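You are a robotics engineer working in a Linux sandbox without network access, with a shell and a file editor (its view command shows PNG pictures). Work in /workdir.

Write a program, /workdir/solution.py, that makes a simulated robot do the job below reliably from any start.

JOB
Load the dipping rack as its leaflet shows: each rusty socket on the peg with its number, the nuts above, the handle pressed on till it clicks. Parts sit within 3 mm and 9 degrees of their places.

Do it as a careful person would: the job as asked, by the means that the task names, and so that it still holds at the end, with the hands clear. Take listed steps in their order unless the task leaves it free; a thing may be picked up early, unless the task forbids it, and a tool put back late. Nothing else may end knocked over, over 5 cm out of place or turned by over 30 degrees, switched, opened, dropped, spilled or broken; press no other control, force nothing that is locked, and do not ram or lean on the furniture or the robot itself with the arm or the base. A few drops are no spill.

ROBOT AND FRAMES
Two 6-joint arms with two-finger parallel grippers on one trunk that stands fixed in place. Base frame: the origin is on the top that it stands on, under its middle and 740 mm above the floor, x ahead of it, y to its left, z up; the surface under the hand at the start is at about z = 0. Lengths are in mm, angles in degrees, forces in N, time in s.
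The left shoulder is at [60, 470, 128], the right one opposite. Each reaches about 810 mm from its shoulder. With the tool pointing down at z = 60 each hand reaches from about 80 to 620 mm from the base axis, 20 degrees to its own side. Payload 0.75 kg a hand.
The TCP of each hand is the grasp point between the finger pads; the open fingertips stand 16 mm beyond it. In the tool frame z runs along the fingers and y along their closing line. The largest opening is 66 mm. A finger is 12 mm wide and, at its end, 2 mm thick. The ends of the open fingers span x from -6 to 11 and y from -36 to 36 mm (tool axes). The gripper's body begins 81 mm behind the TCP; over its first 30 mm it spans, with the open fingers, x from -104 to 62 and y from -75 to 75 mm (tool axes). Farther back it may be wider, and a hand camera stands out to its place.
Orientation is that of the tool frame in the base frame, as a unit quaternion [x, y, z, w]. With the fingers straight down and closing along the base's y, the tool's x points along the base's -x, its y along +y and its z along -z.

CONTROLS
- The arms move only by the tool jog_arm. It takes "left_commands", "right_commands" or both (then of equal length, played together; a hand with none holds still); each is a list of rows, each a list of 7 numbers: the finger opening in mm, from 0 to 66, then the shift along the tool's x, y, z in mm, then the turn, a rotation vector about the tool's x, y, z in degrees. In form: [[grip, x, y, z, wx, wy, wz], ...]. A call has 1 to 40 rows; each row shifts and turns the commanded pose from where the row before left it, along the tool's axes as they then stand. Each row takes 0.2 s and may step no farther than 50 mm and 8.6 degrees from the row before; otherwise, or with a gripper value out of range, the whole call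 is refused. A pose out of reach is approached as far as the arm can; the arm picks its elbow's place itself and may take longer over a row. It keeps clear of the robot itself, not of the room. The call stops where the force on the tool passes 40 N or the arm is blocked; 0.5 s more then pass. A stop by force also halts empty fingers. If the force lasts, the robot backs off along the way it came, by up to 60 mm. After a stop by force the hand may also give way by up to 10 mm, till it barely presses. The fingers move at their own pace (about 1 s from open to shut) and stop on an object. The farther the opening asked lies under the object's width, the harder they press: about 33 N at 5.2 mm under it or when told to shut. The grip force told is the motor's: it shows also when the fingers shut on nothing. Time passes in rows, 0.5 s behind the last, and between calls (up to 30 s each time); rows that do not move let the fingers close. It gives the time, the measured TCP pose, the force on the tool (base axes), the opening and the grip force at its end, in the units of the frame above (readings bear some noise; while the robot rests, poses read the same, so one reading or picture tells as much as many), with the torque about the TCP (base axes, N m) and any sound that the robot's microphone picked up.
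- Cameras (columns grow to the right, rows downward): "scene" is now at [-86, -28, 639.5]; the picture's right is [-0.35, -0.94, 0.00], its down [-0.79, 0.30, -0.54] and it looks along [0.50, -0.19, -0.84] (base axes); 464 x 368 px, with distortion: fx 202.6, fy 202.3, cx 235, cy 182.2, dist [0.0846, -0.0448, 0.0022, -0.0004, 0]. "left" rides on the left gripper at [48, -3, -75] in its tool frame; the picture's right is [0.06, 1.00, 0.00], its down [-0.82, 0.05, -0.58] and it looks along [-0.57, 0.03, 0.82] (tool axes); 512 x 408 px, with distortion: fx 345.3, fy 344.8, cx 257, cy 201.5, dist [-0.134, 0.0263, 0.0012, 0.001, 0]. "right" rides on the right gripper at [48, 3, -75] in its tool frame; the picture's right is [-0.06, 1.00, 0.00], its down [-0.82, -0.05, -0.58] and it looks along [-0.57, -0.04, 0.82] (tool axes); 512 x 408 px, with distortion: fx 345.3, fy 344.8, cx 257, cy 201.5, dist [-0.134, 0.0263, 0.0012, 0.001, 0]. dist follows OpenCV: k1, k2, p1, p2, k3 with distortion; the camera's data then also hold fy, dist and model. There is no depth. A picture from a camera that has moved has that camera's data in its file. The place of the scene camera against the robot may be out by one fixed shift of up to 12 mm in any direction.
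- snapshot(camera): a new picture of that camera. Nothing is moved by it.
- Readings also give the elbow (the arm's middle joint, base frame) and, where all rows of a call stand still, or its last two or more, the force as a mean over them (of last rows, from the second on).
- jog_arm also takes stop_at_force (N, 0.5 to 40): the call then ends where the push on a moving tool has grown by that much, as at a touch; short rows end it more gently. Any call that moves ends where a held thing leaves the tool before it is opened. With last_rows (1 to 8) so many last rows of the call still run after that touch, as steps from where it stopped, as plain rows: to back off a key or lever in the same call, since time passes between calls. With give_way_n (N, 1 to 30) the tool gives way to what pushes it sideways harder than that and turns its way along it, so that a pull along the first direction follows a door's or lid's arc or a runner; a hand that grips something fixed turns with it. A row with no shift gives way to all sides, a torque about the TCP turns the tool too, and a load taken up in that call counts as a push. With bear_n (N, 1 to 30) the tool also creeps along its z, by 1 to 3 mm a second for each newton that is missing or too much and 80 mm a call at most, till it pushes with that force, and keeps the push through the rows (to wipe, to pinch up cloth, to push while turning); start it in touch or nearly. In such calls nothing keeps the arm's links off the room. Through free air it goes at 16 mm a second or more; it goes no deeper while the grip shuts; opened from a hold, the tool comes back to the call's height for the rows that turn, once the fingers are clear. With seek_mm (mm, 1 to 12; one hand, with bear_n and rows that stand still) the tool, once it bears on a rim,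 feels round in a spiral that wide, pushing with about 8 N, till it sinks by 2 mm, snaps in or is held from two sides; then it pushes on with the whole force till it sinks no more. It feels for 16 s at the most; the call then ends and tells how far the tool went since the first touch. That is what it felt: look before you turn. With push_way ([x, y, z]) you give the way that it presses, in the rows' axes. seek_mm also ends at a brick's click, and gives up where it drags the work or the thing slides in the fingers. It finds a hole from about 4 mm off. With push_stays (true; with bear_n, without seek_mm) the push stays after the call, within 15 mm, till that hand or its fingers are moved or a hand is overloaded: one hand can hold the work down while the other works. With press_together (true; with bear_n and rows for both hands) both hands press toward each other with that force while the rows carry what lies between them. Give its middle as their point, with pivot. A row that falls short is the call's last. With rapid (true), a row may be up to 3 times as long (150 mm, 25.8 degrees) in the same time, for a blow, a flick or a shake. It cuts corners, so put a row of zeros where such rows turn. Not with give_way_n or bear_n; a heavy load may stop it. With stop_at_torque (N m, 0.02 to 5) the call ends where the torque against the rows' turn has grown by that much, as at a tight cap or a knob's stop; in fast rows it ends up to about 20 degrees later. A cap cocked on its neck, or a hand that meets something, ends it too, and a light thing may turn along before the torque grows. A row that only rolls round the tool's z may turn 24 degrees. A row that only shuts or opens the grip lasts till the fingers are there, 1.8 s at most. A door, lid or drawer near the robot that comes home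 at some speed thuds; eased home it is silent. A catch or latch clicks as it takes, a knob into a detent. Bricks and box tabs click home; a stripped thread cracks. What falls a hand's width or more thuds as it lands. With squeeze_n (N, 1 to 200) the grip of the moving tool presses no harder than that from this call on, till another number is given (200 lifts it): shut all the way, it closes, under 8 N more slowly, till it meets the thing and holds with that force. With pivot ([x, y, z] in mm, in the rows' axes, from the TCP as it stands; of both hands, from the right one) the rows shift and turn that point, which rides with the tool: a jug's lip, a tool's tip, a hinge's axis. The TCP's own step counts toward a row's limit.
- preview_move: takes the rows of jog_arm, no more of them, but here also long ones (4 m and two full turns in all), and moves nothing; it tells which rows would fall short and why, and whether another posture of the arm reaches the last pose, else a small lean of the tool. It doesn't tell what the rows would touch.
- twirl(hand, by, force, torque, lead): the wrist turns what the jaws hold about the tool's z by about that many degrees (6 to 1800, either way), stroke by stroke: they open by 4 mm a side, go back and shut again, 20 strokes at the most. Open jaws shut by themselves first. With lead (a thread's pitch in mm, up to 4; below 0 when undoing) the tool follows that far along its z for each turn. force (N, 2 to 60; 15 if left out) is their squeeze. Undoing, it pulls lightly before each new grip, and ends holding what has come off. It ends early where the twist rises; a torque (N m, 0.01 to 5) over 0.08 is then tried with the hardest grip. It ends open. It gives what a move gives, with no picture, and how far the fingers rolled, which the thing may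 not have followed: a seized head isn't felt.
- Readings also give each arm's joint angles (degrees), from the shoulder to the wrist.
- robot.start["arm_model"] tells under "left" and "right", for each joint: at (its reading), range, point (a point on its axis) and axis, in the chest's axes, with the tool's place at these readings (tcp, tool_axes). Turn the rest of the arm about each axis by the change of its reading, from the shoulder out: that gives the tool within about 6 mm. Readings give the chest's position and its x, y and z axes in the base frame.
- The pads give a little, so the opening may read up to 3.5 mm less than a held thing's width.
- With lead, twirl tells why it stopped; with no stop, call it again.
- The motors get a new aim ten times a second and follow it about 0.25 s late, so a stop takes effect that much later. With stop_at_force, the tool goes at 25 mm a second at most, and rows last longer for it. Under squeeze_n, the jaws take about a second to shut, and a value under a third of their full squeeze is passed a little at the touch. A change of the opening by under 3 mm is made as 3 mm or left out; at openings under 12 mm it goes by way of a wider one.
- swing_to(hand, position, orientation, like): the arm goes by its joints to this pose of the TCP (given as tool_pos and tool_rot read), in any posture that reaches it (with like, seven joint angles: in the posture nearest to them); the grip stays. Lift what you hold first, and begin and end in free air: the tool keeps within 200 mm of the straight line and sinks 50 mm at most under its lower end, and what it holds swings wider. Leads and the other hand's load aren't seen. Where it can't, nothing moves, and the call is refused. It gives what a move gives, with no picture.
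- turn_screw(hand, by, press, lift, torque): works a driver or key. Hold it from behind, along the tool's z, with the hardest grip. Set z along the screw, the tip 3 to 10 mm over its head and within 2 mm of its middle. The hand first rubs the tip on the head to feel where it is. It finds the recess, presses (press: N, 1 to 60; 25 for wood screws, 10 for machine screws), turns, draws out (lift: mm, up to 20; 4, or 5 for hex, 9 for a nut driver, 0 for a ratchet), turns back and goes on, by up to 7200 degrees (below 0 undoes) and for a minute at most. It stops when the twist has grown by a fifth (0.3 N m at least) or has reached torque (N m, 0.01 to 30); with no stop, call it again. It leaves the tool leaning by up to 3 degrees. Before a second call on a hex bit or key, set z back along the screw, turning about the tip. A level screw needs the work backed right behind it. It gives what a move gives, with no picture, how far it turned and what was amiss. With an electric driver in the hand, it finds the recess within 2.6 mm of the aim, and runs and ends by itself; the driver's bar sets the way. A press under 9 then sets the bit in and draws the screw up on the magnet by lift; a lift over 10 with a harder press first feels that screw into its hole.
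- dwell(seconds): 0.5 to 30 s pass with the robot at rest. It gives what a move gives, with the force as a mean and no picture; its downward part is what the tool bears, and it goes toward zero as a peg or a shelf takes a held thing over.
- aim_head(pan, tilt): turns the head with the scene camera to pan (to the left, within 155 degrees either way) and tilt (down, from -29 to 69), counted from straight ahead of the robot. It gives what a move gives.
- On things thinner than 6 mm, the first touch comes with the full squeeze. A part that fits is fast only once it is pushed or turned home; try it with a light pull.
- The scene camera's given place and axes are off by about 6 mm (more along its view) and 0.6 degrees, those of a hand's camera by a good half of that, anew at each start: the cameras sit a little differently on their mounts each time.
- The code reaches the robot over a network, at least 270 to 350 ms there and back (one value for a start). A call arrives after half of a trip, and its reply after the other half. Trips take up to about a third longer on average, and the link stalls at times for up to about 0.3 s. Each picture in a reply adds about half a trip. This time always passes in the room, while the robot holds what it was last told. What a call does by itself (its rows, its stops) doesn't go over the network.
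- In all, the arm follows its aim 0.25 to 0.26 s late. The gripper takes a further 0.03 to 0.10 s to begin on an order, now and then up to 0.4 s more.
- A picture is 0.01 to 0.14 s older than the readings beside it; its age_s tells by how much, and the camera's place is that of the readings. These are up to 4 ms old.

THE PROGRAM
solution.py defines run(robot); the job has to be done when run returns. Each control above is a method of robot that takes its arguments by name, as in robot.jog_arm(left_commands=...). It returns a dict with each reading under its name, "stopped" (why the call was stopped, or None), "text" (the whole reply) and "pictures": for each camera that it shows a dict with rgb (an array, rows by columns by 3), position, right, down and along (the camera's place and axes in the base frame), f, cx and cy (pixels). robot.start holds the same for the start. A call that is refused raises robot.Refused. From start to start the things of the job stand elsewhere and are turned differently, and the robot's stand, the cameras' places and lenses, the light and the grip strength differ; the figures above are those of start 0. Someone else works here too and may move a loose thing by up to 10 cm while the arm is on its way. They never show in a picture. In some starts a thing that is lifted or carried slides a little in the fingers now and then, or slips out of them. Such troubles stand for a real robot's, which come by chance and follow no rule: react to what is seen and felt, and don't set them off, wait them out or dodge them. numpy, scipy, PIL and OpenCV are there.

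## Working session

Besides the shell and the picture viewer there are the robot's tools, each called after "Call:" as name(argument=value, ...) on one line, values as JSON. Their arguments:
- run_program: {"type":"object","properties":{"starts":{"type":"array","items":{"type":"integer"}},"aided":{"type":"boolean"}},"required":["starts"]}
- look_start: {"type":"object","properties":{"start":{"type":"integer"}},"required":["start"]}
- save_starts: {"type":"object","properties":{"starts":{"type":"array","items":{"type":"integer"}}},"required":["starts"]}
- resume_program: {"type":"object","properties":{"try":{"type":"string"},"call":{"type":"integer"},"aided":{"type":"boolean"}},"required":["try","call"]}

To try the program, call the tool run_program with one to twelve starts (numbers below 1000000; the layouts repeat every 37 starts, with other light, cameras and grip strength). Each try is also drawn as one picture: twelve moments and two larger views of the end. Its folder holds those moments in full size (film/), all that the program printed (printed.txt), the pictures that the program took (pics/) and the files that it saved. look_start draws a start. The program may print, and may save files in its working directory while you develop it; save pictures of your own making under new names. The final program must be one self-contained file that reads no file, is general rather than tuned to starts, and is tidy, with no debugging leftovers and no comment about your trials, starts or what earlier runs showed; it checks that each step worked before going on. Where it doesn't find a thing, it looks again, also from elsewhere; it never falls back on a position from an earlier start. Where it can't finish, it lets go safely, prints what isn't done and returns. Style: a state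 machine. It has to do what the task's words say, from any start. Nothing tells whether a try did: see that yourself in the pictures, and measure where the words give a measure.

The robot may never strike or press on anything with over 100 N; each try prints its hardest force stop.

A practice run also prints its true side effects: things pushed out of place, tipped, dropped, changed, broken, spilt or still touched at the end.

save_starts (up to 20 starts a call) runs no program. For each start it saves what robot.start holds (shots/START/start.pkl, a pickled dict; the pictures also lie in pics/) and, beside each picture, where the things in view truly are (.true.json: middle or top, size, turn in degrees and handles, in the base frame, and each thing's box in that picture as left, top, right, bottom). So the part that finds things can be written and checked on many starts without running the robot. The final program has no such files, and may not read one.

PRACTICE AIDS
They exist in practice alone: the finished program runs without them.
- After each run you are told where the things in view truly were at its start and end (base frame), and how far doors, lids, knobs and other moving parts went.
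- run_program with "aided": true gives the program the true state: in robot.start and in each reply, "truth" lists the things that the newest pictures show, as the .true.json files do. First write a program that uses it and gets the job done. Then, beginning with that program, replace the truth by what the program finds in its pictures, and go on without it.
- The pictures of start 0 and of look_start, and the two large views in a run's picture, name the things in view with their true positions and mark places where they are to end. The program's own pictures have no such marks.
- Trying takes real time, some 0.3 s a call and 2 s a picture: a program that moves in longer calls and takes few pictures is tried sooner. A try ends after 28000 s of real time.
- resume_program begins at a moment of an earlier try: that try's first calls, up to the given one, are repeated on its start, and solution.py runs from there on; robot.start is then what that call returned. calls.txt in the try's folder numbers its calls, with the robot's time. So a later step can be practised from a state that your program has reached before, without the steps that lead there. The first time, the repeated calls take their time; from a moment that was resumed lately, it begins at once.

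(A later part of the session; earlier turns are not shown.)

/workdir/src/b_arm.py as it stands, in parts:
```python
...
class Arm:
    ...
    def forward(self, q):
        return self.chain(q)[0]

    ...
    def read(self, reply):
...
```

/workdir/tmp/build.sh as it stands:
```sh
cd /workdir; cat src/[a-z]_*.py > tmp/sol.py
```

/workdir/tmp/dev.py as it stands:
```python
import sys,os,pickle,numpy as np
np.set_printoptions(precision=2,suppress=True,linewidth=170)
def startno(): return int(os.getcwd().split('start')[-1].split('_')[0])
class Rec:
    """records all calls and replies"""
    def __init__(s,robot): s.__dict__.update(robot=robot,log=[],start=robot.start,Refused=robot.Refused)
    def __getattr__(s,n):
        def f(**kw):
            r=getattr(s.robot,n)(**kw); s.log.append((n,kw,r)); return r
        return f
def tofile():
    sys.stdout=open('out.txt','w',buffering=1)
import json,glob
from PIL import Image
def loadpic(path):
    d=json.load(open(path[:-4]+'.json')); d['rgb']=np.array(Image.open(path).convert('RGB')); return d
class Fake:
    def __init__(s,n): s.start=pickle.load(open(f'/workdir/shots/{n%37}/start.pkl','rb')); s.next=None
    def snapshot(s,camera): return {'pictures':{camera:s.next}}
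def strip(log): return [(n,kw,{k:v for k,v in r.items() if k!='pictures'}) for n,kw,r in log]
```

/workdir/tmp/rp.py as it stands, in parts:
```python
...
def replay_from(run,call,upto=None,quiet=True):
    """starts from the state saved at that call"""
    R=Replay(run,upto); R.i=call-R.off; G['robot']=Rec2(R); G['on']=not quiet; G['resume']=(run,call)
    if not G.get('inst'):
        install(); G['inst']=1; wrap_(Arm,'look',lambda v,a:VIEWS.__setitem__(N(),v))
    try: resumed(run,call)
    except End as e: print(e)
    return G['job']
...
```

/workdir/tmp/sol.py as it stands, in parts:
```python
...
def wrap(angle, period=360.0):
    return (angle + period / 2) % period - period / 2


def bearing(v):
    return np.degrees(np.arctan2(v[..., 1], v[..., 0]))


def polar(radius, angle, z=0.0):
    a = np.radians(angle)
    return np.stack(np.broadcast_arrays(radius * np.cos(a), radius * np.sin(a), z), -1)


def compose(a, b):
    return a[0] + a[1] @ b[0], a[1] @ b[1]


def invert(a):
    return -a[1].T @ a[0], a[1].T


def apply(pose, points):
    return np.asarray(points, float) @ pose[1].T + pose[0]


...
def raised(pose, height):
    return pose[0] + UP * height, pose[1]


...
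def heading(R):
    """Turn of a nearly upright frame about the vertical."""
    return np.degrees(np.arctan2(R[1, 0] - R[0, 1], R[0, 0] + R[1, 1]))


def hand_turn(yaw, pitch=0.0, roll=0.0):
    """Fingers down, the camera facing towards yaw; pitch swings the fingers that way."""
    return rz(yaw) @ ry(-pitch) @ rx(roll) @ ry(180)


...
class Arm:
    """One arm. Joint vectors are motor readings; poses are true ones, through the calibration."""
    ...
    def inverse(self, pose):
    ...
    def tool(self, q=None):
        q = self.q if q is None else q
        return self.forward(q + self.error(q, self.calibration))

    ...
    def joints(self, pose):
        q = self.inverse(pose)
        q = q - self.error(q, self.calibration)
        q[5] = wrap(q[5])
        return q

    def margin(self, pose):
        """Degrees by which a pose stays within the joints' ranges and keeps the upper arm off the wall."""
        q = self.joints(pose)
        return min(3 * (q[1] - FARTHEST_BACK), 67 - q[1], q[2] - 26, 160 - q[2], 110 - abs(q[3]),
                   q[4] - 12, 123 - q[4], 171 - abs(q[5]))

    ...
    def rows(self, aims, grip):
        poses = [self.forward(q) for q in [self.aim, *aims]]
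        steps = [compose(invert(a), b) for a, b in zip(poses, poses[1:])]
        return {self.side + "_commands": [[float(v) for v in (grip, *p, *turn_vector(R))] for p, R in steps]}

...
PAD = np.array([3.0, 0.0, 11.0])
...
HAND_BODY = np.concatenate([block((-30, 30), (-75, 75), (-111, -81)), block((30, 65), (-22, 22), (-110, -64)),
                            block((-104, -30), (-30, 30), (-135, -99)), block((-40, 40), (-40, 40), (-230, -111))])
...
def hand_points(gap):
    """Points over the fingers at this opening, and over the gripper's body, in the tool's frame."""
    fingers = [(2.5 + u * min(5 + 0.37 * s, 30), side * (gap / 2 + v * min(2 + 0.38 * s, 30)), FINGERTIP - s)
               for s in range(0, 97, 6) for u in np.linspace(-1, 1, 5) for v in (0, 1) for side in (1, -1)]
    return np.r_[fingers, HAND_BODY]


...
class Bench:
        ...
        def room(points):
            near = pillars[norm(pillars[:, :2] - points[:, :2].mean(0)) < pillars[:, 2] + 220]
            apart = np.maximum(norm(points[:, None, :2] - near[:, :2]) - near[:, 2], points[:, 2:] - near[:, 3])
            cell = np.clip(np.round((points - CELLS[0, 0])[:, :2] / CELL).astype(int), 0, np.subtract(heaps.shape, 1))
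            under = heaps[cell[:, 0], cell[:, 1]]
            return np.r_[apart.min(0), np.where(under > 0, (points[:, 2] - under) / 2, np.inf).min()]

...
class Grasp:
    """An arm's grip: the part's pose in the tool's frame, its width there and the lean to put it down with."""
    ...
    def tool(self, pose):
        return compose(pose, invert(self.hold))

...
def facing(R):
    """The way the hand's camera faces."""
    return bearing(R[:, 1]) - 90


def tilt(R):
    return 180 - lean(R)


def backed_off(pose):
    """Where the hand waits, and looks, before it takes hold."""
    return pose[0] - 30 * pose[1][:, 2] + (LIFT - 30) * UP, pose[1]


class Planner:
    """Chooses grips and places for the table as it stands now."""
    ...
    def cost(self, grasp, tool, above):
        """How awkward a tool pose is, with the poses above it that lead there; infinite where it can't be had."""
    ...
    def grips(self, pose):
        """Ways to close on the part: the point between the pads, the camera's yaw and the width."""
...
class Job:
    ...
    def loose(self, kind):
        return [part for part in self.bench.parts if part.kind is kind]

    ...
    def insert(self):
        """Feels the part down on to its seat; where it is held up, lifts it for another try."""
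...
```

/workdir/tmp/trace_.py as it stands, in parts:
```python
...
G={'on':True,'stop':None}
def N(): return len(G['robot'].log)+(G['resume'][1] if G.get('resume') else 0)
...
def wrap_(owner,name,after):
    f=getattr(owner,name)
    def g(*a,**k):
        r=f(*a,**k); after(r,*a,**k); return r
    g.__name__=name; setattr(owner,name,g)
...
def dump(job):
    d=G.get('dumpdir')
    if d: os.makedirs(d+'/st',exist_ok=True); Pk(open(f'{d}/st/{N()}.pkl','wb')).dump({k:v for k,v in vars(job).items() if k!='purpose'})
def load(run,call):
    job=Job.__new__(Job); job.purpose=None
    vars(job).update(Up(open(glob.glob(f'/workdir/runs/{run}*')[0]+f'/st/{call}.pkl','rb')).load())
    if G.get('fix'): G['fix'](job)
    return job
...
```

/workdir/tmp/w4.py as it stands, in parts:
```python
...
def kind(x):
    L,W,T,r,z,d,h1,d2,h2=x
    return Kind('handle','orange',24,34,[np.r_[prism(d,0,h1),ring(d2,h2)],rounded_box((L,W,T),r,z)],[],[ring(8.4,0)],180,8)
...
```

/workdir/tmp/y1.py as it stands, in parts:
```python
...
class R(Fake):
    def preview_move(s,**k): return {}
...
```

View /workdir/tmp/m.png

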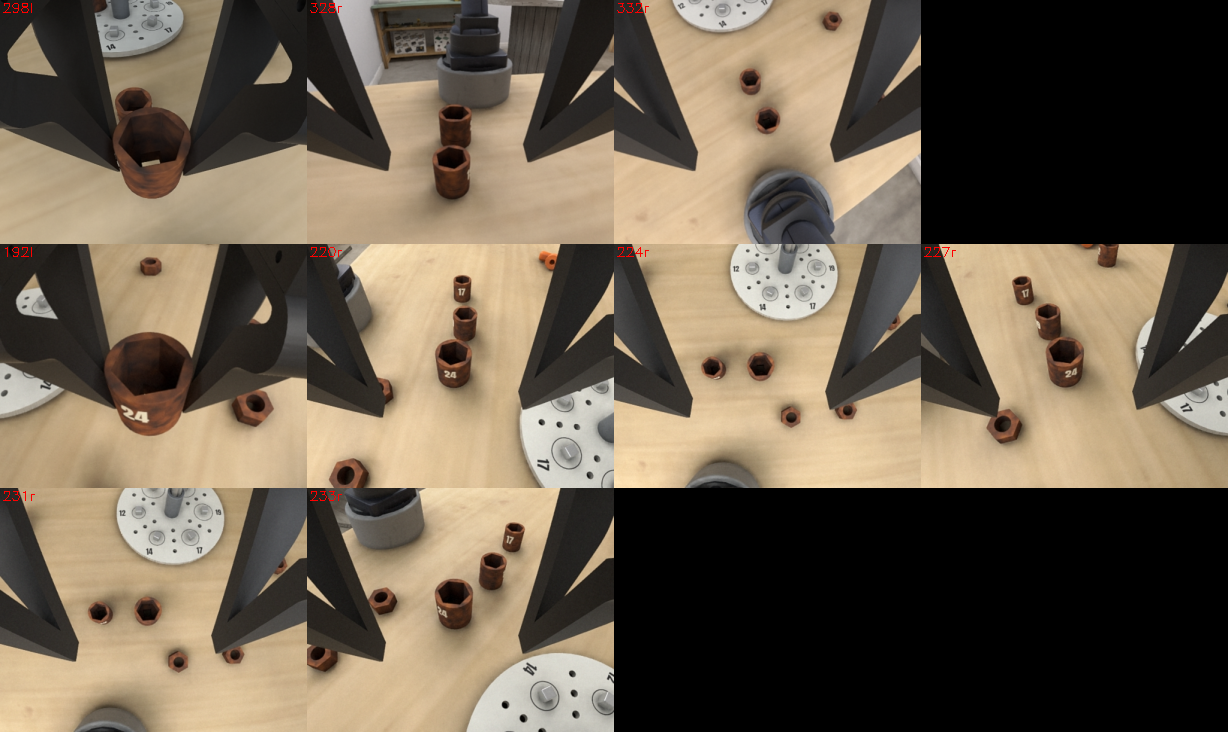

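```bash
cd /workdir; python - <<'E'
import json,glob,numpy as np
for n in range(37):
    seen={}
    for f in glob.glob(f'/workdir/shots/{n}/pics/*.true.json'):
        for t in json.load(open(f))['things']:
            p=t.get('centre')
            if p and p[2]<60: seen[(t['name'],round(p[0]),round(p[1]))]=p
    r=sorted((round(float(np.hypot(p[0]-60,p[1]+470))),k[0][-8:],k[1],k[2]) for k,p in seen.items())
    q=sorted((round(float(np.hypot(p[0],p[1]))),k[0][-8:]) for k,p in seen.items())
    a=[x for x in r if x[0]<175]; b=[x for x in q if x[0]<130]
    if a or b: print(n,a,'pole',b)
E
grep -n "nut" runs/021_start15/out.txt | tail -22 | cut -c1-130; cat tmp/y1.py | head -40
```

```text
4 [] pole [(95, 'e socket')]
5 [] pole [(123, 'n socket')]
6 [(162, 'usty nut', 222, -463)] pole []
7 [(128, 'usty nut', 128, -362), (162, 'usty nut', 213, -416)] pole []
9 [(143, 'usty nut', 198, -431)] pole []
12 [(139, 'usty nut', 189, -418)] pole []
13 [(144, 'usty nut', 116, -337)] pole [(111, 'r socket')]
14 [(133, 'usty nut', 113, -348)] pole []
15 [(119, 'usty nut', 179, -465)] pole []
16 [(163, 'usty nut', 209, -404)] pole []
17 [(173, 'usty nut', 167, -334)] pole []
18 [] pole [(119, 'o socket')]
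20 [(144, 'usty nut', 134, -346), (172, 'usty nut', 183, -350)] pole []
21 [(127, 'usty nut', 109, -353)] pole [(112, 'k collar')]
23 [(136, 'usty nut', 190, -509), (159, 'usty nut', 78, -312)] pole []
24 [(150, 'usty nut', 177, -376)] pole []
25 [(135, 'usty nut', 98, -340)] pole []
26 [(152, 'usty nut', 141, -341)] pole []
28 [(170, 'usty nut', 202, -376)] pole []
29 [(127, 'usty nut', 183, -440)] pole [(129, 'e socket')]
31 [] pole [(99, 'usty nut')]
32 [] pole [(121, 'n socket')]
34 [(172, 'usty nut', 135, -315)] pole []
36 [(163, 'usty nut', 218, -510)] pole []
372:Setback: the nut cannot be taken where it is
373:[2202] == recover nut t 1610.8 cpu 56
374:[2203] == inspect nut t 1614.1 cpu 56
376:[2206] == plan nut t 1616.4 cpu 57
377:[2206] == plan_shift nut t 1616.4 cpu 57
378:Setback: the nut cannot be taken where it is
379:[2209] == recover nut t 1616.4 cpu 57
380:[2210] == inspect nut t 1620.0 cpu 57
382:[2214] == plan nut t 1631.6 cpu 57
383:[2214] == plan_shift nut t 1631.6 cpu 57
384:Setback: the nut cannot be taken where it is
385:[2218] == recover nut t 1631.6 cpu 57
386:[2219] == inspect nut t 1635.0 cpu 57
388:[2223] == plan nut t 1646.6 cpu 58
389:[2223] == plan_shift nut t 1646.6 cpu 58
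390:Setback: the nut cannot be taken where it is
391:[2226] == recover nut t 1646.6 cpu 58
392:[2227] == inspect nut t 1650.0 cpu 58
394:[2230] == plan nut t 1652.2 cpu 58
395:[2230] == plan_shift nut t 1652.2 cpu 58
397:[2233] == pick nut t 1652.2 cpu 58
399:[2234] == recover nut t 1660.8 cpu 58
from dev import *
from sol import *
import time
class R(Fake):
    def preview_move(s,**k): return {}
def mk(n):
    j=Job(R(n)); j.locate(); j.rack.rings=np.eye(6); j.slots=leaflet(j.rack.numbers()); j.bench.bare[:]=False
    j.bench.bare=(CELLS[...,0]>0)&(CELLS[...,0]<500)&(CELLS[...,1]>-600)&(CELLS[...,1]<250)&(norm(CELLS[...,:2]-[60,-470])>105)&(norm(CELLS[...,:2])>55)
    return j
if __name__=='__main__':
  for n in range(37):
    j=mk(n); out=[]
    for arm in j.arms:
        c=[]
        for yaw,pitch,roll,d in CALIBRATION_LOOKS[arm.side]:
            c.append(next((m for m in range(0,100,15) if arm.margin(arm.aimed(j.rack.pose[0],hand_turn(yaw,pitch+m/8,roll),d+m))>0),-1))
        out.append(c)
    if min(min(c) for c in out)<0 or n<3: print(n,j.rack.pose[0],out)
  j=mk(0); L=[]
  j.travel=lambda arm,pose:L.append((arm.side[0],pose[0].round(),round(facing(pose[1])),round(tilt(pose[1])),round(180-lean(compose(pose,arm.mount)[1]))))
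  for a in j.arms: a.look=lambda:1
  for p in sweep(0)+[np.array(v,float) for v in ((179,-465,7),(98,-340,7),(93,-17,13))]:
    L.clear(); nearer=min(j.arms,key=lambda arm:norm(p-arm.shoulder)); j.look_at(p,[nearer],290,-28,0); j.look_at(p,j.by_reach(p),200,0); print(p,*L)
  for a in j.arms: print(a.joints((np.array([350,380*a.sign,210]),hand_turn(-20*a.sign))))
  j.rack.load=[Part(s.kind,s.pose) for s in j.slots[:8]]
  for p in ((179,-465),(98,-340),(190,-509),(141,-341),(167,-334),(246,-429),(207,-347),(91,-280),(93,-17),(450,-450)):
    for yaw in (0,20,40):
        j.part=Part(NUT,(np.r_[p,0.],rz(yaw))); j.bench.parts=[j.part]; t=time.time()
        try:
            s=j.plan(); s=s if s==j.pick else s(); g=j.grasp; T=g.tool(j.part.pose)
            route(g.arm,backed_off(T),hand_points(66),j.bench.obstacles())
            print(p,j.purpose.__name__,g.arm.side,'fc %.0f tilt %.0f'%(wrap(facing(T[1])-bearing(T[0]-g.arm.shoulder)),tilt(T[1])),'q2 %.0f'%g.arm.joints(backed_off(T))[1],'%.1fs'%(time.time()-t),end=' | ')
        except Trouble as e: print(p,e,end=' | ')
    print()
```

```bash
cd /workdir; bash tmp/build.sh; cp solution.py tmp/wrapper_drops.py; cat > solution.py <<'E'
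import sys; sys.path.insert(0,'/workdir/tmp')
from dev import *
from sol import *
def run(robot):
    arm=Arm(robot,'right'); n=0
    p=np.array([179.,-465,10]); b=bearing(p-arm.shoulder); why=set()
    for pitch in (-60,-50,-40,-30,-20,-10,0,10,20,30,40,50,60):
        line=''
        for yaw in range(-180,180,20):
            R=hand_turn(b+yaw,pitch); tool=(p-R@PAD,R)
            if arm.margin(tool)<-3 or apply(tool,HAND_BODY)[:,2].min()<5: line+=' . '; continue
            res=''
            for pose in (tool,(tool[0]+[-5,0,-5],R)):
                way=np.linspace(arm.aim,arm.joints(pose),20); n+=1
                s=robot.preview_move(**arm.rows(way,36)).get('right hand would fall short','')
                ok='19' not in s.split('(')[0]; res+='O' if ok else 'x'
                if not ok: why.add(s.split('(',1)[1][:150]); break
            line+=res.ljust(2)+('!' if arm.margin(tool)<0 else ' ')
        print('%4d'%pitch,line)
    print(n); print(*list(why)[:8],sep='\n')
E
```

```text
(no output)
```

Call:
run_program(starts=[15])

```text
start 15: the program ran to its end; ended at 27 s after 73 calls; force stops 0; side effects: none; picture: runs/022_start15/film.png
truly, at the start (base frame, mm): rusty size twelve socket middle [438.0, 151.0, 13.0], turned -104.0 degrees; rusty size fourteen socket middle [498.0, 59.0, 14.0], turned -89.0 degrees; rusty size seventeen socket middle [429.0, 69.0, 15.0], turned 134.0 degrees; rusty size nineteen socket middle [114.0, 154.0, 16.0], turned 60.0 degrees; rusty size twenty-two socket middle [477.0, 204.0, 17.0], turned -10.0 degrees; rusty size twenty-four socket middle [133.0, -59.0, 18.0], turned 157.0 degrees; long grey tube middle [492.0, -105.0, 22.0], turned -23.0 degrees; blue peg deck middle [410.0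, -306.0, 13.0], turned -93.0 degrees; big rusty nut middle [134.0, -247.0, 7.0], turned -157.0 degrees; big rusty nut middle [293.0, -292.0, 7.0], turned -137.0 degrees; big rusty nut middle [304.0, -363.0, 7.0], turned -122.0 degrees; big rusty nut middle [137.0, 47.0, 7.0], turned 54.0 degrees; big rusty nut middle [454.0, -425.0, 7.0], turned 77.0 degrees; big rusty nut middle [179.0, -465.0, 7.0], turned 5.0 degrees; short black collar middle [293.0, 227.0, 7.0], turned 39.0 degrees; orange lifting handle middle [288.0, 102.0, 12.0], turned -154.0 degrees
truly, at the end (base frame, mm): rusty size twelve socket middle [438.0, 151.0, 13.0], turned -104.0 degrees; rusty size fourteen socket middle [498.0, 59.0, 14.0], turned -89.0 degrees; rusty size seventeen socket middle [429.0, 69.0, 15.0], turned 134.0 degrees; rusty size nineteen socket middle [114.0, 154.0, 16.0], turned 60.0 degrees; rusty size twenty-two socket middle [477.0, 204.0, 17.0], turned -10.0 degrees; rusty size twenty-four socket middle [133.0, -59.0, 18.0], turned 157.0 degrees; long grey tube middle [492.0, -105.0, 22.0], turned -23.0 degrees; blue peg deck middle [410.0, -306.0, 13.0], turned -93.0 degrees; big rusty nut middle [134.0, -247.0, 7.0], turned -157.0 degrees; big rusty nut middle [293.0, -292.0, 7.0], turned -137.0 degrees; big rusty nut middle [304.0, -363.0, 7.0], turned -122.0 degrees; big rusty nut middle [137.0, 47.0, 7.0], turned 54.0 degrees; big rusty nut middle [454.0, -425.0, 7.0], turned 77.0 degrees; big rusty nut middle [179.0, -465.0, 7.0], turned 5.0 degrees; short black collar middle [293.0, 227.0, 7.0], turned 39.0 degrees; orange lifting handle middle [288.0, 102.0, 12.0], turned -154.0 degrees
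 -60  .  .  .  .  .  .  .  .  .  .  .  .  .  .  .  .  .  . 
 -50  .  .  .  .  .  .  .  .  .  .  .  .  .  .  .  .  .  . 
 -40  .  .  .  . x  x  x  OO OO OO OO OO x  x  x   .  .  . 
 -30  .  .  .  .  . x  x  Ox OO OO OO OO x  x   .  .  .  . 
 -20  .  .  .  .  .  .  . x  OO OO OO x   .  .  .  .  .  . 
 -10  .  .  .  .  .  .  .  .  .  .  .  .  .  .  .  .  .  . 
   0  .  .  .  .  .  .  .  .  .  .  .  .  .  .  .  .  .  . 
  10  .  .  .  .  .  .  .  .  .  .  .  .  .  .  .  .  .  . 
  20  . Ox x ! .  .  .  .  .  .  .  .  .  .  .  .  . x !x  
  30  . OO!x  x  x   .  .  .  .  .  .  .  .  . x  x  x  OO!
  40  .  . Ox x  x  x   .  .  .  .  .  .  . x  x  x  Ox  . 
  50  .  . Ox!x  x  x   .  .  .  .  .  .  . x  x  x  Ox! . 
  60  .  .  .  .  .  .  .  .  .  .  .  .  .  .  .  .  .  . 
73
row 18: the arm would meet the robot's body; short by 12.0 mm and 4.0 degrees; no clear posture reaches the last pose from here)
row 18: the arm would meet the robot's body; short by 11.0 mm and 2.0 degrees; no clear posture reaches the last pose from here)
row 19: the arm would meet the robot's body; short by 12.0 mm and 2.0 degrees; no clear posture reaches the last pose from here)
row 17: the arm would meet the robot's body; short by 9.0 mm and 3.0 degrees; no clear posture reaches the last pose from here)
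row 17: the arm would meet the robot's body; short by 8.0 mm and 3.0 degrees; no clear posture reaches the last pose from here)
row 18: the arm would meet the robot's body; short by 6.0 mm and 1.0 degrees; no clear posture reaches the last pose from here)
row 17: the arm would meet the robot's body; short by 8.0 mm and 2.0 degrees; no clear posture reaches the last pose from here)
row 19: the arm would meet the robot's body; short by 11.0 mm and 2.0 degrees; no clear posture reaches the last pose from here)
```

```bash
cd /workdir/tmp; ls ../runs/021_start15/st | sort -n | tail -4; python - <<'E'
from rp import *
class R:
    Refused=Exception
    def preview_move(s,**k): return {}
G['robot']=R()
job=load('021_start15',2203)
part=job.loose(NUT)[0]; print(part.pose[0],heading(part.pose[1]),[p.kind.name for p in job.bench.parts])
pl=Planner(job.bench,part); arm=job.right
for (point,yaw,width),pitch in product(pl.grips(part.pose),(-12,-24,-36,-44,24,36)):
    Rm=hand_turn(yaw,pitch); tool=(point-Rm@PAD,Rm); tool=raised(tool,max(0,2-apply(tool,hand_points(30))[:20,2].min()))
    g=Grasp(arm,compose(invert(tool),part.pose),width)
    ms=[arm.margin(p) for p in (tool,raised(tool,LIFT),backed_off(tool))]
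    if ms[0]>-5: print(round(wrap(yaw-bearing(part.pose[0]-arm.shoulder))),pitch,np.round(ms),'room',pl.room(apply(tool,hand_points(30))).min().round(),'back',pl.room(apply(backed_off(tool),hand_points(66))).min().round(),'cost',np.round(pl.cost(g,tool,(raised(tool,LIFT),backed_off(tool)))),arm.joints(tool).round(),arm.joints(raised(tool,LIFT)).round())
E
python - <<'E'
import pickle
st,log=pickle.load(open('/workdir/runs/021_start15/log.pkl','rb'))
for i in list(range(2205,2210))+list(range(2229,2236)):
    n,kw,r=log[i]; print(i+1,n,{k:str(v)[:170] for k,v in r.items() if 'short' in k or k=='stopped' and v or 'reach' in k} if isinstance(r,dict) else r)
print(st['arm_model']['right']['range'])
E
```

```text
2203.pkl
2210.pkl
2219.pkl
2227.pkl
[ 189.5  -466.09   -0.72] 4.804761630570882 ['collar', 'handle', 'nut']
33 -24 [11. -6.  2.] room 13.0 back 27.0 cost inf [ 15.  -8. 149.  -8.  65. -14.] [ 15. -17. 144.  -7.  79. -16.]
33 -36 [17. 20. 23.] room 15.0 back 27.0 cost 0.0 [ 17.   3. 143. -10.  73. -10.] [ 17.  -7. 140.  -9.  85. -12.]
33 -44 [21. 23. 27.] room 15.0 back 28.0 cost 0.0 [ 19.   9. 139. -10.  78.  -8.] [ 19.   0. 137. -10.  90. -10.]
93 -36 [  4. -15.  -3.] room -5.0 back 4.0 cost inf [ 47.  -8. 156. -29.  65. -26.] [ 47. -20. 152. -26.  79. -34.]
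93 -44 [ 6.  7. 11.] room 1.0 back 13.0 cost 31.0 [ 52.  -0. 154. -30.  69. -19.] [ 52. -13. 151. -28.  82. -27.]
93 36 [  5. -13.  -1.] room -1.0 back 10.0 cost inf [ -41.   -8.  155.   29.   66. -154.] [ -41.  -19.  151.   26.   80. -147.]
153 24 [ 3. -8.  0.] room 4.0 back 15.0 cost inf [  -9.   -9.  149.    8.   66. -168.] [  -9.  -18.  144.    8.   80. -166.]
153 36 [-0.  2.  1.] room 16.0 back 28.0 cost inf [ -12.    2.  143.    9.   74. -171.] [ -12.   -7.  140.    9.   86. -169.]
-147 24 [  5. -10.  -2.] room 4.0 back 14.0 cost inf [ 14.  -9. 149.  -8.  66. 166.] [ 14. -18. 145.  -8.  80. 164.]
-147 36 [1. 3. 2.] room 15.0 back 26.0 cost 12.0 [ 17.   1. 143. -10.  74. 170.] [ 17.  -8. 140.  -9.  86. 168.]
-87 -36 [ 6. -8.  3.] room 2.0 back 13.0 cost inf [-42.  -6. 154.  28.  66.  25.] [-42. -18. 151.  26.  79.  32.]
-87 -44 [ 8. 11. 13.] room 4.0 back 17.0 cost 13.0 [-46.   1. 152.  30.  70.  19.] [-46. -11. 149.  28.  83.  26.]
-87 36 [  3. -19.  -8.] room -7.0 back 1.0 cost inf [ 46.  -9. 157. -29.  65. 153.] [ 46. -21. 153. -26.  79. 145.]
-27 -24 [12. -4.  4.] room 15.0 back 28.0 cost inf [-10.  -7. 148.   8.  66.  12.] [-10. -16. 144.   7.  79.  13.]
-27 -36 [18. 21. 24.] room 17.0 back 29.0 cost 0.0 [-12.   3. 142.   9.  74.   9.] [-12.  -6. 139.   9.  86.  10.]
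-27 -44 [22. 24. 28.] room 17.0 back 32.0 cost 0.0 [-13.  10. 138.  10.  79.   7.] [-13.   1. 136.  10.  90.   9.]
2206 snapshot {}
2207 preview_move {'right hand would fall short': "row 12, 13, 14, 15, 16, 17, 18, 19, 20 (row 12: the arm would meet the robot's body; short by 5.0 mm and 6.0 degrees; no clear posture reaches the last pose from here)"}
2208 preview_move {'right hand would fall short': "row 19, 20 (row 19: the arm would meet the robot's body; short by 3.0 mm and 4.0 degrees; no clear posture reaches the last pose from here)"}
2209 preview_move {'right hand would fall short': "row 16, 17, 18, 19, 20 (row 16: the arm would meet the robot's body; short by 6.0 mm and 2.0 degrees; no clear posture reaches the last pose from here)"}
2210 jog_arm {}
2230 snapshot {}
2231 preview_move {'right hand would fall short': "row 12, 13, 14, 15, 16, 17, 18, 19, 20 (row 12: the arm would meet the robot's body; short by 5.0 mm and 6.0 degrees; no clear posture reaches the last pose from here)"}
2232 preview_move {'right hand would fall short': "row 20 (row 20: the arm would meet the robot's body; short by 5.0 mm and 8.0 degrees; no clear posture reaches the last pose from here)"}
2233 preview_move {'right hand would fall short': "row 20 (row 20: the arm would meet the robot's body; short by 2.0 mm and 7.0 degrees; no clear posture reaches the last pose from here; it does with the tool turned by [1"}
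2234 jog_arm {'right hand out of reach, approached as far as the arm can': "row 27 (row 27: the arm would meet the robot's body; short by 5.0 mm and 0.0 degrees)"}
2235 jog_arm {}Traceback (most recent call last):
  File "<stdin>", line 4, in <module>
IndexError: list index out of range
```

```bash
cd /workdir/tmp; python - <<'E'
from rp import *
np.set_printoptions(suppress=True,linewidth=150)
def al(r,a,pose,gap): 
    q=a.joints(pose); f=a.forward(q)
    print(N(),r,gap,pose[0].round(),'fc %.0f tilt %.0f'%(wrap(facing(pose[1])-bearing(pose[0]-a.shoulder)),tilt(pose[1])),'q',q.round(),'cmd',f[0].round(),'aim',a.aim.round(),len(G['robot'].log[-1][1].get('right_commands',[])) if G['robot'].log else '')
wrap_(Arm,'allows',al)
job=replay_from('021_start15',2203,2240)
print(job.right.calibration.round(1))
st=pickle.load(open('/workdir/runs/021_start15/log.pkl','rb'))[0]; print(st['arm_model']['right']['range'])
E
```

```text
2204 True 66.0 [ 237. -386.   66.] fc -144 tilt 20 q [ 34.  -9. 136.  -9.  75. 158.] cmd [ 227. -393.   69.] aim [ 35.  -9. 136.  -9.  75. 158.] 20
2207 False 40 [ 198. -470.   17.] fc -25 tilt 36 q [-12.   3. 142.   9.  74.   8.] cmd [ 189. -466.   24.] aim [ 34.  -9. 136.  -9.  75. 158.] 20
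2208 False 40 [ 197. -461.   17.] fc 32 tilt 36 q [ 18.   3. 143. -10.  73. -10.] cmd [ 187. -463.   23.] aim [ 34.  -9. 136.  -9.  75. 158.] 20
2209 False 40 [ 193. -464.   20.] fc -147 tilt 36 q [ 17.   1. 144. -10.  74. 170.] cmd [ 182. -466.   27.] aim [ 34.  -9. 136.  -9.  75. 158.] 20
Setback: the nut cannot be taken where it is
2211 True 66.0 [ 235. -547.   66.] fc 146 tilt 20 q [ -33.   -9.  136.   10.   75. -158.] cmd [ 227. -540.   70.] aim [ 34.  -9. 136.  -9.  75. 158.] 20
2215 False 40 [ 198. -468.   16.] fc -27 tilt 36 q [-12.   3. 142.  10.  73.   9.] cmd [ 189. -464.   24.] aim [ -33.   -9.  136.   10.   75. -158.] 20
2216 False 40 [ 197. -459.   16.] fc 29 tilt 36 q [ 18.   3. 142.  -9.  73.  -9.] cmd [ 187. -462.   23.] aim [ -33.   -9.  136.   10.   75. -158.] 20
2217 False 40 [ 193. -462.   20.] fc -149 tilt 36 q [ 17.   1. 143.  -9.  74. 170.] cmd [ 182. -465.   27.] aim [ -33.   -9.  136.   10.   75. -158.] 20
2218 False 40 [ 193. -466.   20.] fc 152 tilt 36 q [ -12.    2.  143.   10.   74. -171.] cmd [ 184. -462.   27.] aim [ -33.   -9.  136.   10.   75. -158.] 20
Setback: the nut cannot be taken where it is
2220 True 66.0 [ 236. -383.   66.] fc -144 tilt 20 q [ 35.  -9. 136.  -9.  75. 158.] cmd [ 226. -390.   69.] aim [ -33.   -9.  136.   10.   75. -158.] 20
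2224 False 40 [ 198. -470.   17.] fc -25 tilt 36 q [-12.   3. 142.   9.  74.   8.] cmd [ 189. -466.   24.] aim [ 35.  -9. 136.  -9.  75. 158.] 20
2225 False 40 [ 197. -461.   17.] fc 31 tilt 36 q [ 18.   3. 143. -10.  73. -10.] cmd [ 187. -463.   23.] aim [ 35.  -9. 136.  -9.  75. 158.] 20
2226 False 40 [ 193. -464.   20.] fc -148 tilt 36 q [ 17.   1. 143. -10.  74. 170.] cmd [ 183. -466.   27.] aim [ 35.  -9. 136.  -9.  75. 158.] 20
Setback: the nut cannot be taken where it is
2228 True 66.0 [ 237. -386.   66.] fc -144 tilt 20 q [ 34.  -9. 136.  -9.  75. 158.] cmd [ 227. -392.   69.] aim [ 35.  -9. 136.  -9.  75. 158.] 20
2231 False 40 [ 198. -470.   17.] fc -26 tilt 36 q [-12.   3. 142.  10.  74.   9.] cmd [ 189. -466.   24.] aim [ 34.  -9. 136.  -9.  75. 158.] 20
2232 True 40 [ 197. -461.   17.] fc 30 tilt 36 q [ 17.   3. 143.  -9.  73. -10.] cmd [ 187. -464.   23.] aim [ 34.  -9. 136.  -9.  75. 158.] 20
2233 True 66.0 [ 212. -451.   61.] fc 27 tilt 36 q [ 18.  -3. 137.  -8.  84. -11.] cmd [ 201. -454.   67.] aim [ 34.  -9. 136.  -9.  75. 158.] 20
2233 True 40 [ 483. -459.   21.] fc 14 tilt 0 q [  1.  22. 100.   1.  60. -13.] cmd [ 472. -461.   21.] aim [ 34.  -9. 136.  -9.  75. 158.] 20
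2233 True 66.0 [ 483. -459.   71.] fc 14 tilt 0 q [  1.  18.  97.   1.  69. -13.] cmd [ 472. -461.   71.] aim [ 34.  -9. 136.  -9.  75. 158.] 20
2233 True 40 [ 482. -462.   21.] fc -46 tilt 0 q [  1.  22. 100.   1.  60.  46.] cmd [ 471. -464.   21.] aim [ 34.  -9. 136.  -9.  75. 158.] 20
2233 True 66.0 [ 482. -462.   71.] fc -46 tilt 0 q [ 1. 18. 97.  1. 69. 46.] cmd [ 471. -464.   71.] aim [ 34.  -9. 136.  -9.  75. 158.] 20
2233 True 40 [ 481. -457.   21.] fc 73 tilt 0 q [  1.  22. 101.   1.  60. -73.] cmd [ 469. -459.   21.] aim [ 34.  -9. 136.  -9.  75. 158.] 20
2233 True 66.0 [ 481. -457.   71.] fc 73 tilt 0 q [  1.  18.  97.   1.  68. -73.] cmd [ 469. -459.   71.] aim [ 34.  -9. 136.  -9.  75. 158.] 20
2233 True 40 [ 481. -460.   21.] fc 14 tilt 12 q [ -1.  16. 111.   6.  44. -18.] cmd [ 470. -461.   20.] aim [ 34.  -9. 136.  -9.  75. 158.] 20
2233 True 66.0 [ 475. -461.   71.] fc 14 tilt 12 q [ -1.  10. 109.   5.  52. -17.] cmd [ 464. -463.   69.] aim [ 34.  -9. 136.  -9.  75. 158.] 20
2233 True 40 [ 485. -459.   20.] fc 13 tilt 12 q [  2.  30.  89.  -2.  76. -11.] cmd [ 474. -461.   23.] aim [ 34.  -9. 136.  -9.  75. 158.] 20
2233 True 66.0 [ 491. -457.   69.] fc 13 tilt 12 q [  2.  27.  83.  -2.  85. -11.] cmd [ 480. -459.   72.] aim [ 34.  -9. 136.  -9.  75. 158.] 20
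2233 True 40 [ 479. -463.   21.] fc -106 tilt 0 q [  0.  22. 101.   1.  60. 106.] cmd [ 468. -465.   21.] aim [ 34.  -9. 136.  -9.  75. 158.] 20
2233 True 66.0 [ 479. -463.   71.] fc -106 tilt 0 q [  0.  17.  98.   1.  68. 106.] cmd [ 468. -465.   71.] aim [ 34.  -9. 136.  -9.  75. 158.] 20
2233 True 40 [ 480. -460.   21.] fc -46 tilt 12 q [  5.  18. 108. -12.  50.  59.] cmd [ 469. -465.   20.] aim [ 34.  -9. 136.  -9.  75. 158.] 20
2233 True 66.0 [ 476. -456.   71.] fc -47 tilt 12 q [  6.  13. 106. -11.  58.  58.] cmd [ 465. -460.   69.] aim [ 34.  -9. 136.  -9.  75. 158.] 20
2233 True 40 [ 484. -464.   20.] fc -46 tilt 12 q [-3. 28. 92.  9. 72. 39.] cmd [ 473. -464.   23.] aim [ 34.  -9. 136.  -9.  75. 158.] 20
2233 True 66.0 [ 488. -468.   69.] fc -45 tilt 12 q [-4. 25. 87.  9. 81. 39.] cmd [ 477. -468.   72.] aim [ 34.  -9. 136.  -9.  75. 158.] 20
2233 True 40 [ 480. -459.   21.] fc 74 tilt 12 q [ -5.  21. 104.  16.  57. -87.] cmd [ 470. -459.   22.] aim [ 34.  -9. 136.  -9.  75. 158.] 20
2233 True 66.0 [ 479. -465.   71.] fc 74 tilt 12 q [ -6.  16. 101.  14.  65. -86.] cmd [ 468. -465.   71.] aim [ 34.  -9. 136.  -9.  75. 158.] 20
2233 True 40 [ 481. -455.   20.] fc 73 tilt 12 q [  7.  25.  97. -12.  66. -61.] cmd [ 470. -459.   21.] aim [ 34.  -9. 136.  -9.  75. 158.] 20
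2233 True 66.0 [ 483. -449.   69.] fc 72 tilt 12 q [  7.  21.  93. -11.  74. -62.] cmd [ 471. -453.   70.] aim [ 34.  -9. 136.  -9.  75. 158.] 20
2233 True 40 [ 478. -458.   21.] fc 133 tilt 0 q [   1.   22.  102.    1.   60. -133.] cmd [ 466. -460.   21.] aim [ 34.  -9. 136.  -9.  75. 158.] 20
2233 True 66.0 [ 478. -458.   71.] fc 133 tilt 0 q [   1.   17.   98.    1.   68. -133.] cmd [ 466. -460.   71.] aim [ 34.  -9. 136.  -9.  75. 158.] 20
2233 True 40 [ 480. -461.   21.] fc -106 tilt 12 q [  6.  24.  98. -12.  66. 118.] cmd [ 468. -465.   22.] aim [ 34.  -9. 136.  -9.  75. 158.] 20
2233 True 66.0 [ 481. -455.   71.] fc -107 tilt 12 q [  7.  20.  94. -11.  74. 117.] cmd [ 470. -458.   71.] aim [ 34.  -9. 136.  -9.  75. 158.] 20
Setback: the right arm stopped: it fell shortTraceback (most recent call last):
  File "<stdin>", line 7, in <module>
  File "/workdir/tmp/rp.py", line 39, in replay_from
    try: resumed(run,call)
         ~~~~~~~^^^^^^^^^^
  File "/workdir/tmp/trace_.py", line 45, in resumed
    job=load(run,call); job.locate=getattr(job,G.get('first','choose')); job.run()
                                                                         ~~~~~~~^^
  File "/workdir/tmp/sol.py", line 1436, in run
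    state = state()
  File "/workdir/tmp/trace_.py", line 74, in g
    r=f(job)
  File "/workdir/tmp/sol.py", line 1674, in inspect
    arm, view = self.look_at(part.middle(), arms, 250 if kind is DECK else 200, 0, yaw)
                ~~~~~~~~~~~~^^^^^^^^^^^^^^^^^^^^^^^^^^^^^^^^^^^^^^^^^^^^^^^^^^^^^^^^^^^
  File "/workdir/tmp/sol.py", line 1481, in look_at
    if arm.margin(pose) > 3 and room(apply(pose, self.body(arm))).min() > 20 and arm.allows(pose, OPEN):
                                                                                 ~~~~~~~~~~^^^^^^^^^^^^
  File "/workdir/tmp/trace_.py", line 26, in g
    r=f(*a,**k); after(r,*a,**k); return r
  File "/workdir/tmp/sol.py", line 207, in allows
    short = self.robot.preview_move(**self.rows(way, gap)).get(f"{self.side} hand would fall short", "")
            ~~~~~~~~~~~~~~~~~~~~~~~^^^^^^^^^^^^^^^^^^^^^^^
  File "/workdir/tmp/trace_.py", line 12, in f
    try: r=getattr(s.robot,n)(**kw)
           ~~~~~~~~~~~~~~~~~~^^^^^^
  File "/workdir/tmp/rp.py", line 23, in f
    if s.i>=s.upto or s.rec[s.i][0]!=name: raise End(f'end at {s.i} {name}')
                      ~~~~~^^^^^
IndexError: list index out of range
```

```bash
cd /workdir; cat > solution.py <<'E'
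import sys,re; sys.path.insert(0,'/workdir/tmp')
from dev import *
from sol import *
def run(robot):
    arm=Arm(robot,'right')
    def limit(b,yaw,pitch,gap,z=10,roll=0):
        R=hand_turn(b+yaw,pitch,roll); rs=np.linspace(174,90,29); way=[]
        for r in rs:
            t=(arm.shoulder*[1,1,0]+polar(r,b,z)-R@PAD,R); way.append(arm.inverse(t))
        way=list(np.linspace(arm.aim,way[0],12)[1:-1])+way
        s=robot.preview_move(**arm.rows(way,gap)).get('right hand would fall short','')
        if not s: return ' <90'
        rows=[int(v) for v in re.findall(r'\d+',s.split('(')[0])]; k=39
        while k in rows: k-=1
        return '%4d'%(rs[max(k-11,0)])+('b' if 'body' in s else 'j')
    for b in (0,60):
      for gap in (30,44):
        print('bearing',b,'gap',gap,'yaws -90 -60 -30 0 30 60 90')
        for pitch in (-24,-36,-48): print(pitch,*[limit(b,y,pitch,gap) for y in (-90,-60,-30,0,30,60,90)])
    print('z',*[limit(0,30,-36,30,z) for z in (5,10,15,20,30,45,60)])
    print('b',*[limit(b,0,-36,30) for b in range(-45,106,15)])
    print('gap',*[limit(0,0,-36,g) for g in (0,15,30,50,66)])
    print('roll',*[limit(0,90,0,30,10,r) for r in (-45,-30,30,45)])
E
```

```text
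(no output)
```

Call:
run_program(starts=[15])

```text
start 15: the program ran to its end; ended at 41 s after 111 calls; force stops 0; side effects: none; picture: runs/023_start15/film.png
truly, at the start (base frame, mm): rusty size twelve socket middle [438.0, 151.0, 13.0], turned -104.0 degrees; rusty size fourteen socket middle [498.0, 59.0, 14.0], turned -89.0 degrees; rusty size seventeen socket middle [429.0, 69.0, 15.0], turned 134.0 degrees; rusty size nineteen socket middle [114.0, 154.0, 16.0], turned 60.0 degrees; rusty size twenty-two socket middle [477.0, 204.0, 17.0], turned -10.0 degrees; rusty size twenty-four socket middle [133.0, -59.0, 18.0], turned 157.0 degrees; long grey tube middle [492.0, -105.0, 22.0], turned -23.0 degrees; blue peg deck middle [410.0, -306.0, 13.0], turned -93.0 degrees; big rusty nut middle [134.0, -247.0, 7.0], turned -157.0 degrees; big rusty nut middle [293.0, -292.0, 7.0], turned -137.0 degrees; big rusty nut middle [304.0, -363.0, 7.0], turned -122.0 degrees; big rusty nut middle [137.0, 47.0, 7.0], turned 54.0 degrees; big rusty nut middle [454.0, -425.0, 7.0], turned 77.0 degrees; big rusty nut middle [179.0, -465.0, 7.0], turned 5.0 degrees; short black collar middle [293.0, 227.0, 7.0], turned 39.0 degrees; orange lifting handle middle [288.0, 102.0, 12.0], turned -154.0 degrees
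truly, at the end (base frame, mm): rusty size twelve socket middle [438.0, 151.0, 13.0], turned -104.0 degrees; rusty size fourteen socket middle [498.0, 59.0, 14.0], turned -89.0 degrees; rusty size seventeen socket middle [429.0, 69.0, 15.0], turned 134.0 degrees; rusty size nineteen socket middle [114.0, 154.0, 16.0], turned 60.0 degrees; rusty size twenty-two socket middle [477.0, 204.0, 17.0], turned -10.0 degrees; rusty size twenty-four socket middle [133.0, -59.0, 18.0], turned 157.0 degrees; long grey tube middle [492.0, -105.0, 22.0], turned -23.0 degrees; blue peg deck middle [410.0, -306.0, 13.0], turned -93.0 degrees; big rusty nut middle [134.0, -247.0, 7.0], turned -157.0 degrees; big rusty nut middle [293.0, -292.0, 7.0], turned -137.0 degrees; big rusty nut middle [304.0, -363.0, 7.0], turned -122.0 degrees; big rusty nut middle [137.0, 47.0, 7.0], turned 54.0 degrees; big rusty nut middle [454.0, -425.0, 7.0], turned 77.0 degrees; big rusty nut middle [179.0, -465.0, 7.0], turned 5.0 degrees; short black collar middle [293.0, 227.0, 7.0], turned 39.0 degrees; orange lifting handle middle [288.0, 102.0, 12.0], turned -154.0 degrees
bearing 0 gap 30 yaws -90 -60 -30 0 30 60 90
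-24  174b   90b   90b   90b   90b   90b  174b
-36  174b   90b   90b   90b   90b   90b  174b
-48  174b   90b   90b   90b   90b   90b  174b
bearing 0 gap 44 yaws -90 -60 -30 0 30 60 90
-24  174b   90b   90b   90b   90b   90b  174b
-36  174b   90b   90b   90b   90b   90b  174b
-48  174b   90b   90b   90b   90b   90b  174b
bearing 60 gap 30 yaws -90 -60 -30 0 30 60 90
-24   90b   90b   90b   90b  120b  144b  168b
-36   90b   90b   90b   90b  114b  138b  168b
-48   90b   90b   90b   90b  105b  132b  165b
bearing 60 gap 44 yaws -90 -60 -30 0 30 60 90
-24   90b   90b   90b   90b  120b  144b  168b
-36   90b   90b   90b   90b  114b  138b  168b
-48   90b   90b   90b   90b  105b  132b  165b
z   90b   90b   90b   90b   90b   90b   90b
b  105b  105b   90b   90b   90b   90b   90b   90b   90b  102b  102b
gap   90b   90b   90b   90b   90b
roll  174b  174b  138b  132b
```

```bash
cd /workdir; python - <<'E'
s=open('solution.py').read()
s=s.replace("        if not s: return ' <90'","        LOG.append(((b,yaw,pitch,gap,z,roll),s,way))\n        if not s: return ' <90'").replace("def run(robot):","LOG=[]\ndef run(robot):")
s=s[:s.index("    for b in (0,60):")]+"""    for b in (0,30,60):
        for pitch in (-24,-36,-48):
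            for y in (-60,-30,0,30,60): limit(b,y,pitch,36)
    for z in (5,20,40,60): limit(0,30,-36,36,z)
    for g in (0,20,66): limit(0,30,-36,g)
    for y in (150,-150): limit(0,y,36,36)
    pickle.dump(LOG,open('x.pkl','wb'))
"""
open('solution.py','w').write(s)
E
```

```text
(no output)
```

Call:
run_program(starts=[15])

```text
start 15: the program ran to its end; ended at 21 s after 54 calls; force stops 0; side effects: none; picture: runs/024_start15/film.png
truly, at the start (base frame, mm): rusty size twelve socket middle [438.0, 151.0, 13.0], turned -104.0 degrees; rusty size fourteen socket middle [498.0, 59.0, 14.0], turned -89.0 degrees; rusty size seventeen socket middle [429.0, 69.0, 15.0], turned 134.0 degrees; rusty size nineteen socket middle [114.0, 154.0, 16.0], turned 60.0 degrees; rusty size twenty-two socket middle [477.0, 204.0, 17.0], turned -10.0 degrees; rusty size twenty-four socket middle [133.0, -59.0, 18.0], turned 157.0 degrees; long grey tube middle [492.0, -105.0, 22.0], turned -23.0 degrees; blue peg deck middle [410.0, -306.0, 13.0], turned -93.0 degrees; big rusty nut middle [134.0, -247.0, 7.0], turned -157.0 degrees; big rusty nut middle [293.0, -292.0, 7.0], turned -137.0 degrees; big rusty nut middle [304.0, -363.0, 7.0], turned -122.0 degrees; big rusty nut middle [137.0, 47.0, 7.0], turned 54.0 degrees; big rusty nut middle [454.0, -425.0, 7.0], turned 77.0 degrees; big rusty nut middle [179.0, -465.0, 7.0], turned 5.0 degrees; short black collar middle [293.0, 227.0, 7.0], turned 39.0 degrees; orange lifting handle middle [288.0, 102.0, 12.0], turned -154.0 degrees
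truly, at the end (base frame, mm): rusty size twelve socket middle [438.0, 151.0, 13.0], turned -104.0 degrees; rusty size fourteen socket middle [498.0, 59.0, 14.0], turned -89.0 degrees; rusty size seventeen socket middle [429.0, 69.0, 15.0], turned 134.0 degrees; rusty size nineteen socket middle [114.0, 154.0, 16.0], turned 60.0 degrees; rusty size twenty-two socket middle [477.0, 204.0, 17.0], turned -10.0 degrees; rusty size twenty-four socket middle [133.0, -59.0, 18.0], turned 157.0 degrees; long grey tube middle [492.0, -105.0, 22.0], turned -23.0 degrees; blue peg deck middle [410.0, -306.0, 13.0], turned -93.0 degrees; big rusty nut middle [134.0, -247.0, 7.0], turned -157.0 degrees; big rusty nut middle [293.0, -292.0, 7.0], turned -137.0 degrees; big rusty nut middle [304.0, -363.0, 7.0], turned -122.0 degrees; big rusty nut middle [137.0, 47.0, 7.0], turned 54.0 degrees; big rusty nut middle [454.0, -425.0, 7.0], turned 77.0 degrees; big rusty nut middle [179.0, -465.0, 7.0], turned 5.0 degrees; short black collar middle [293.0, 227.0, 7.0], turned 39.0 degrees; orange lifting handle middle [288.0, 102.0, 12.0], turned -154.0 degrees
```

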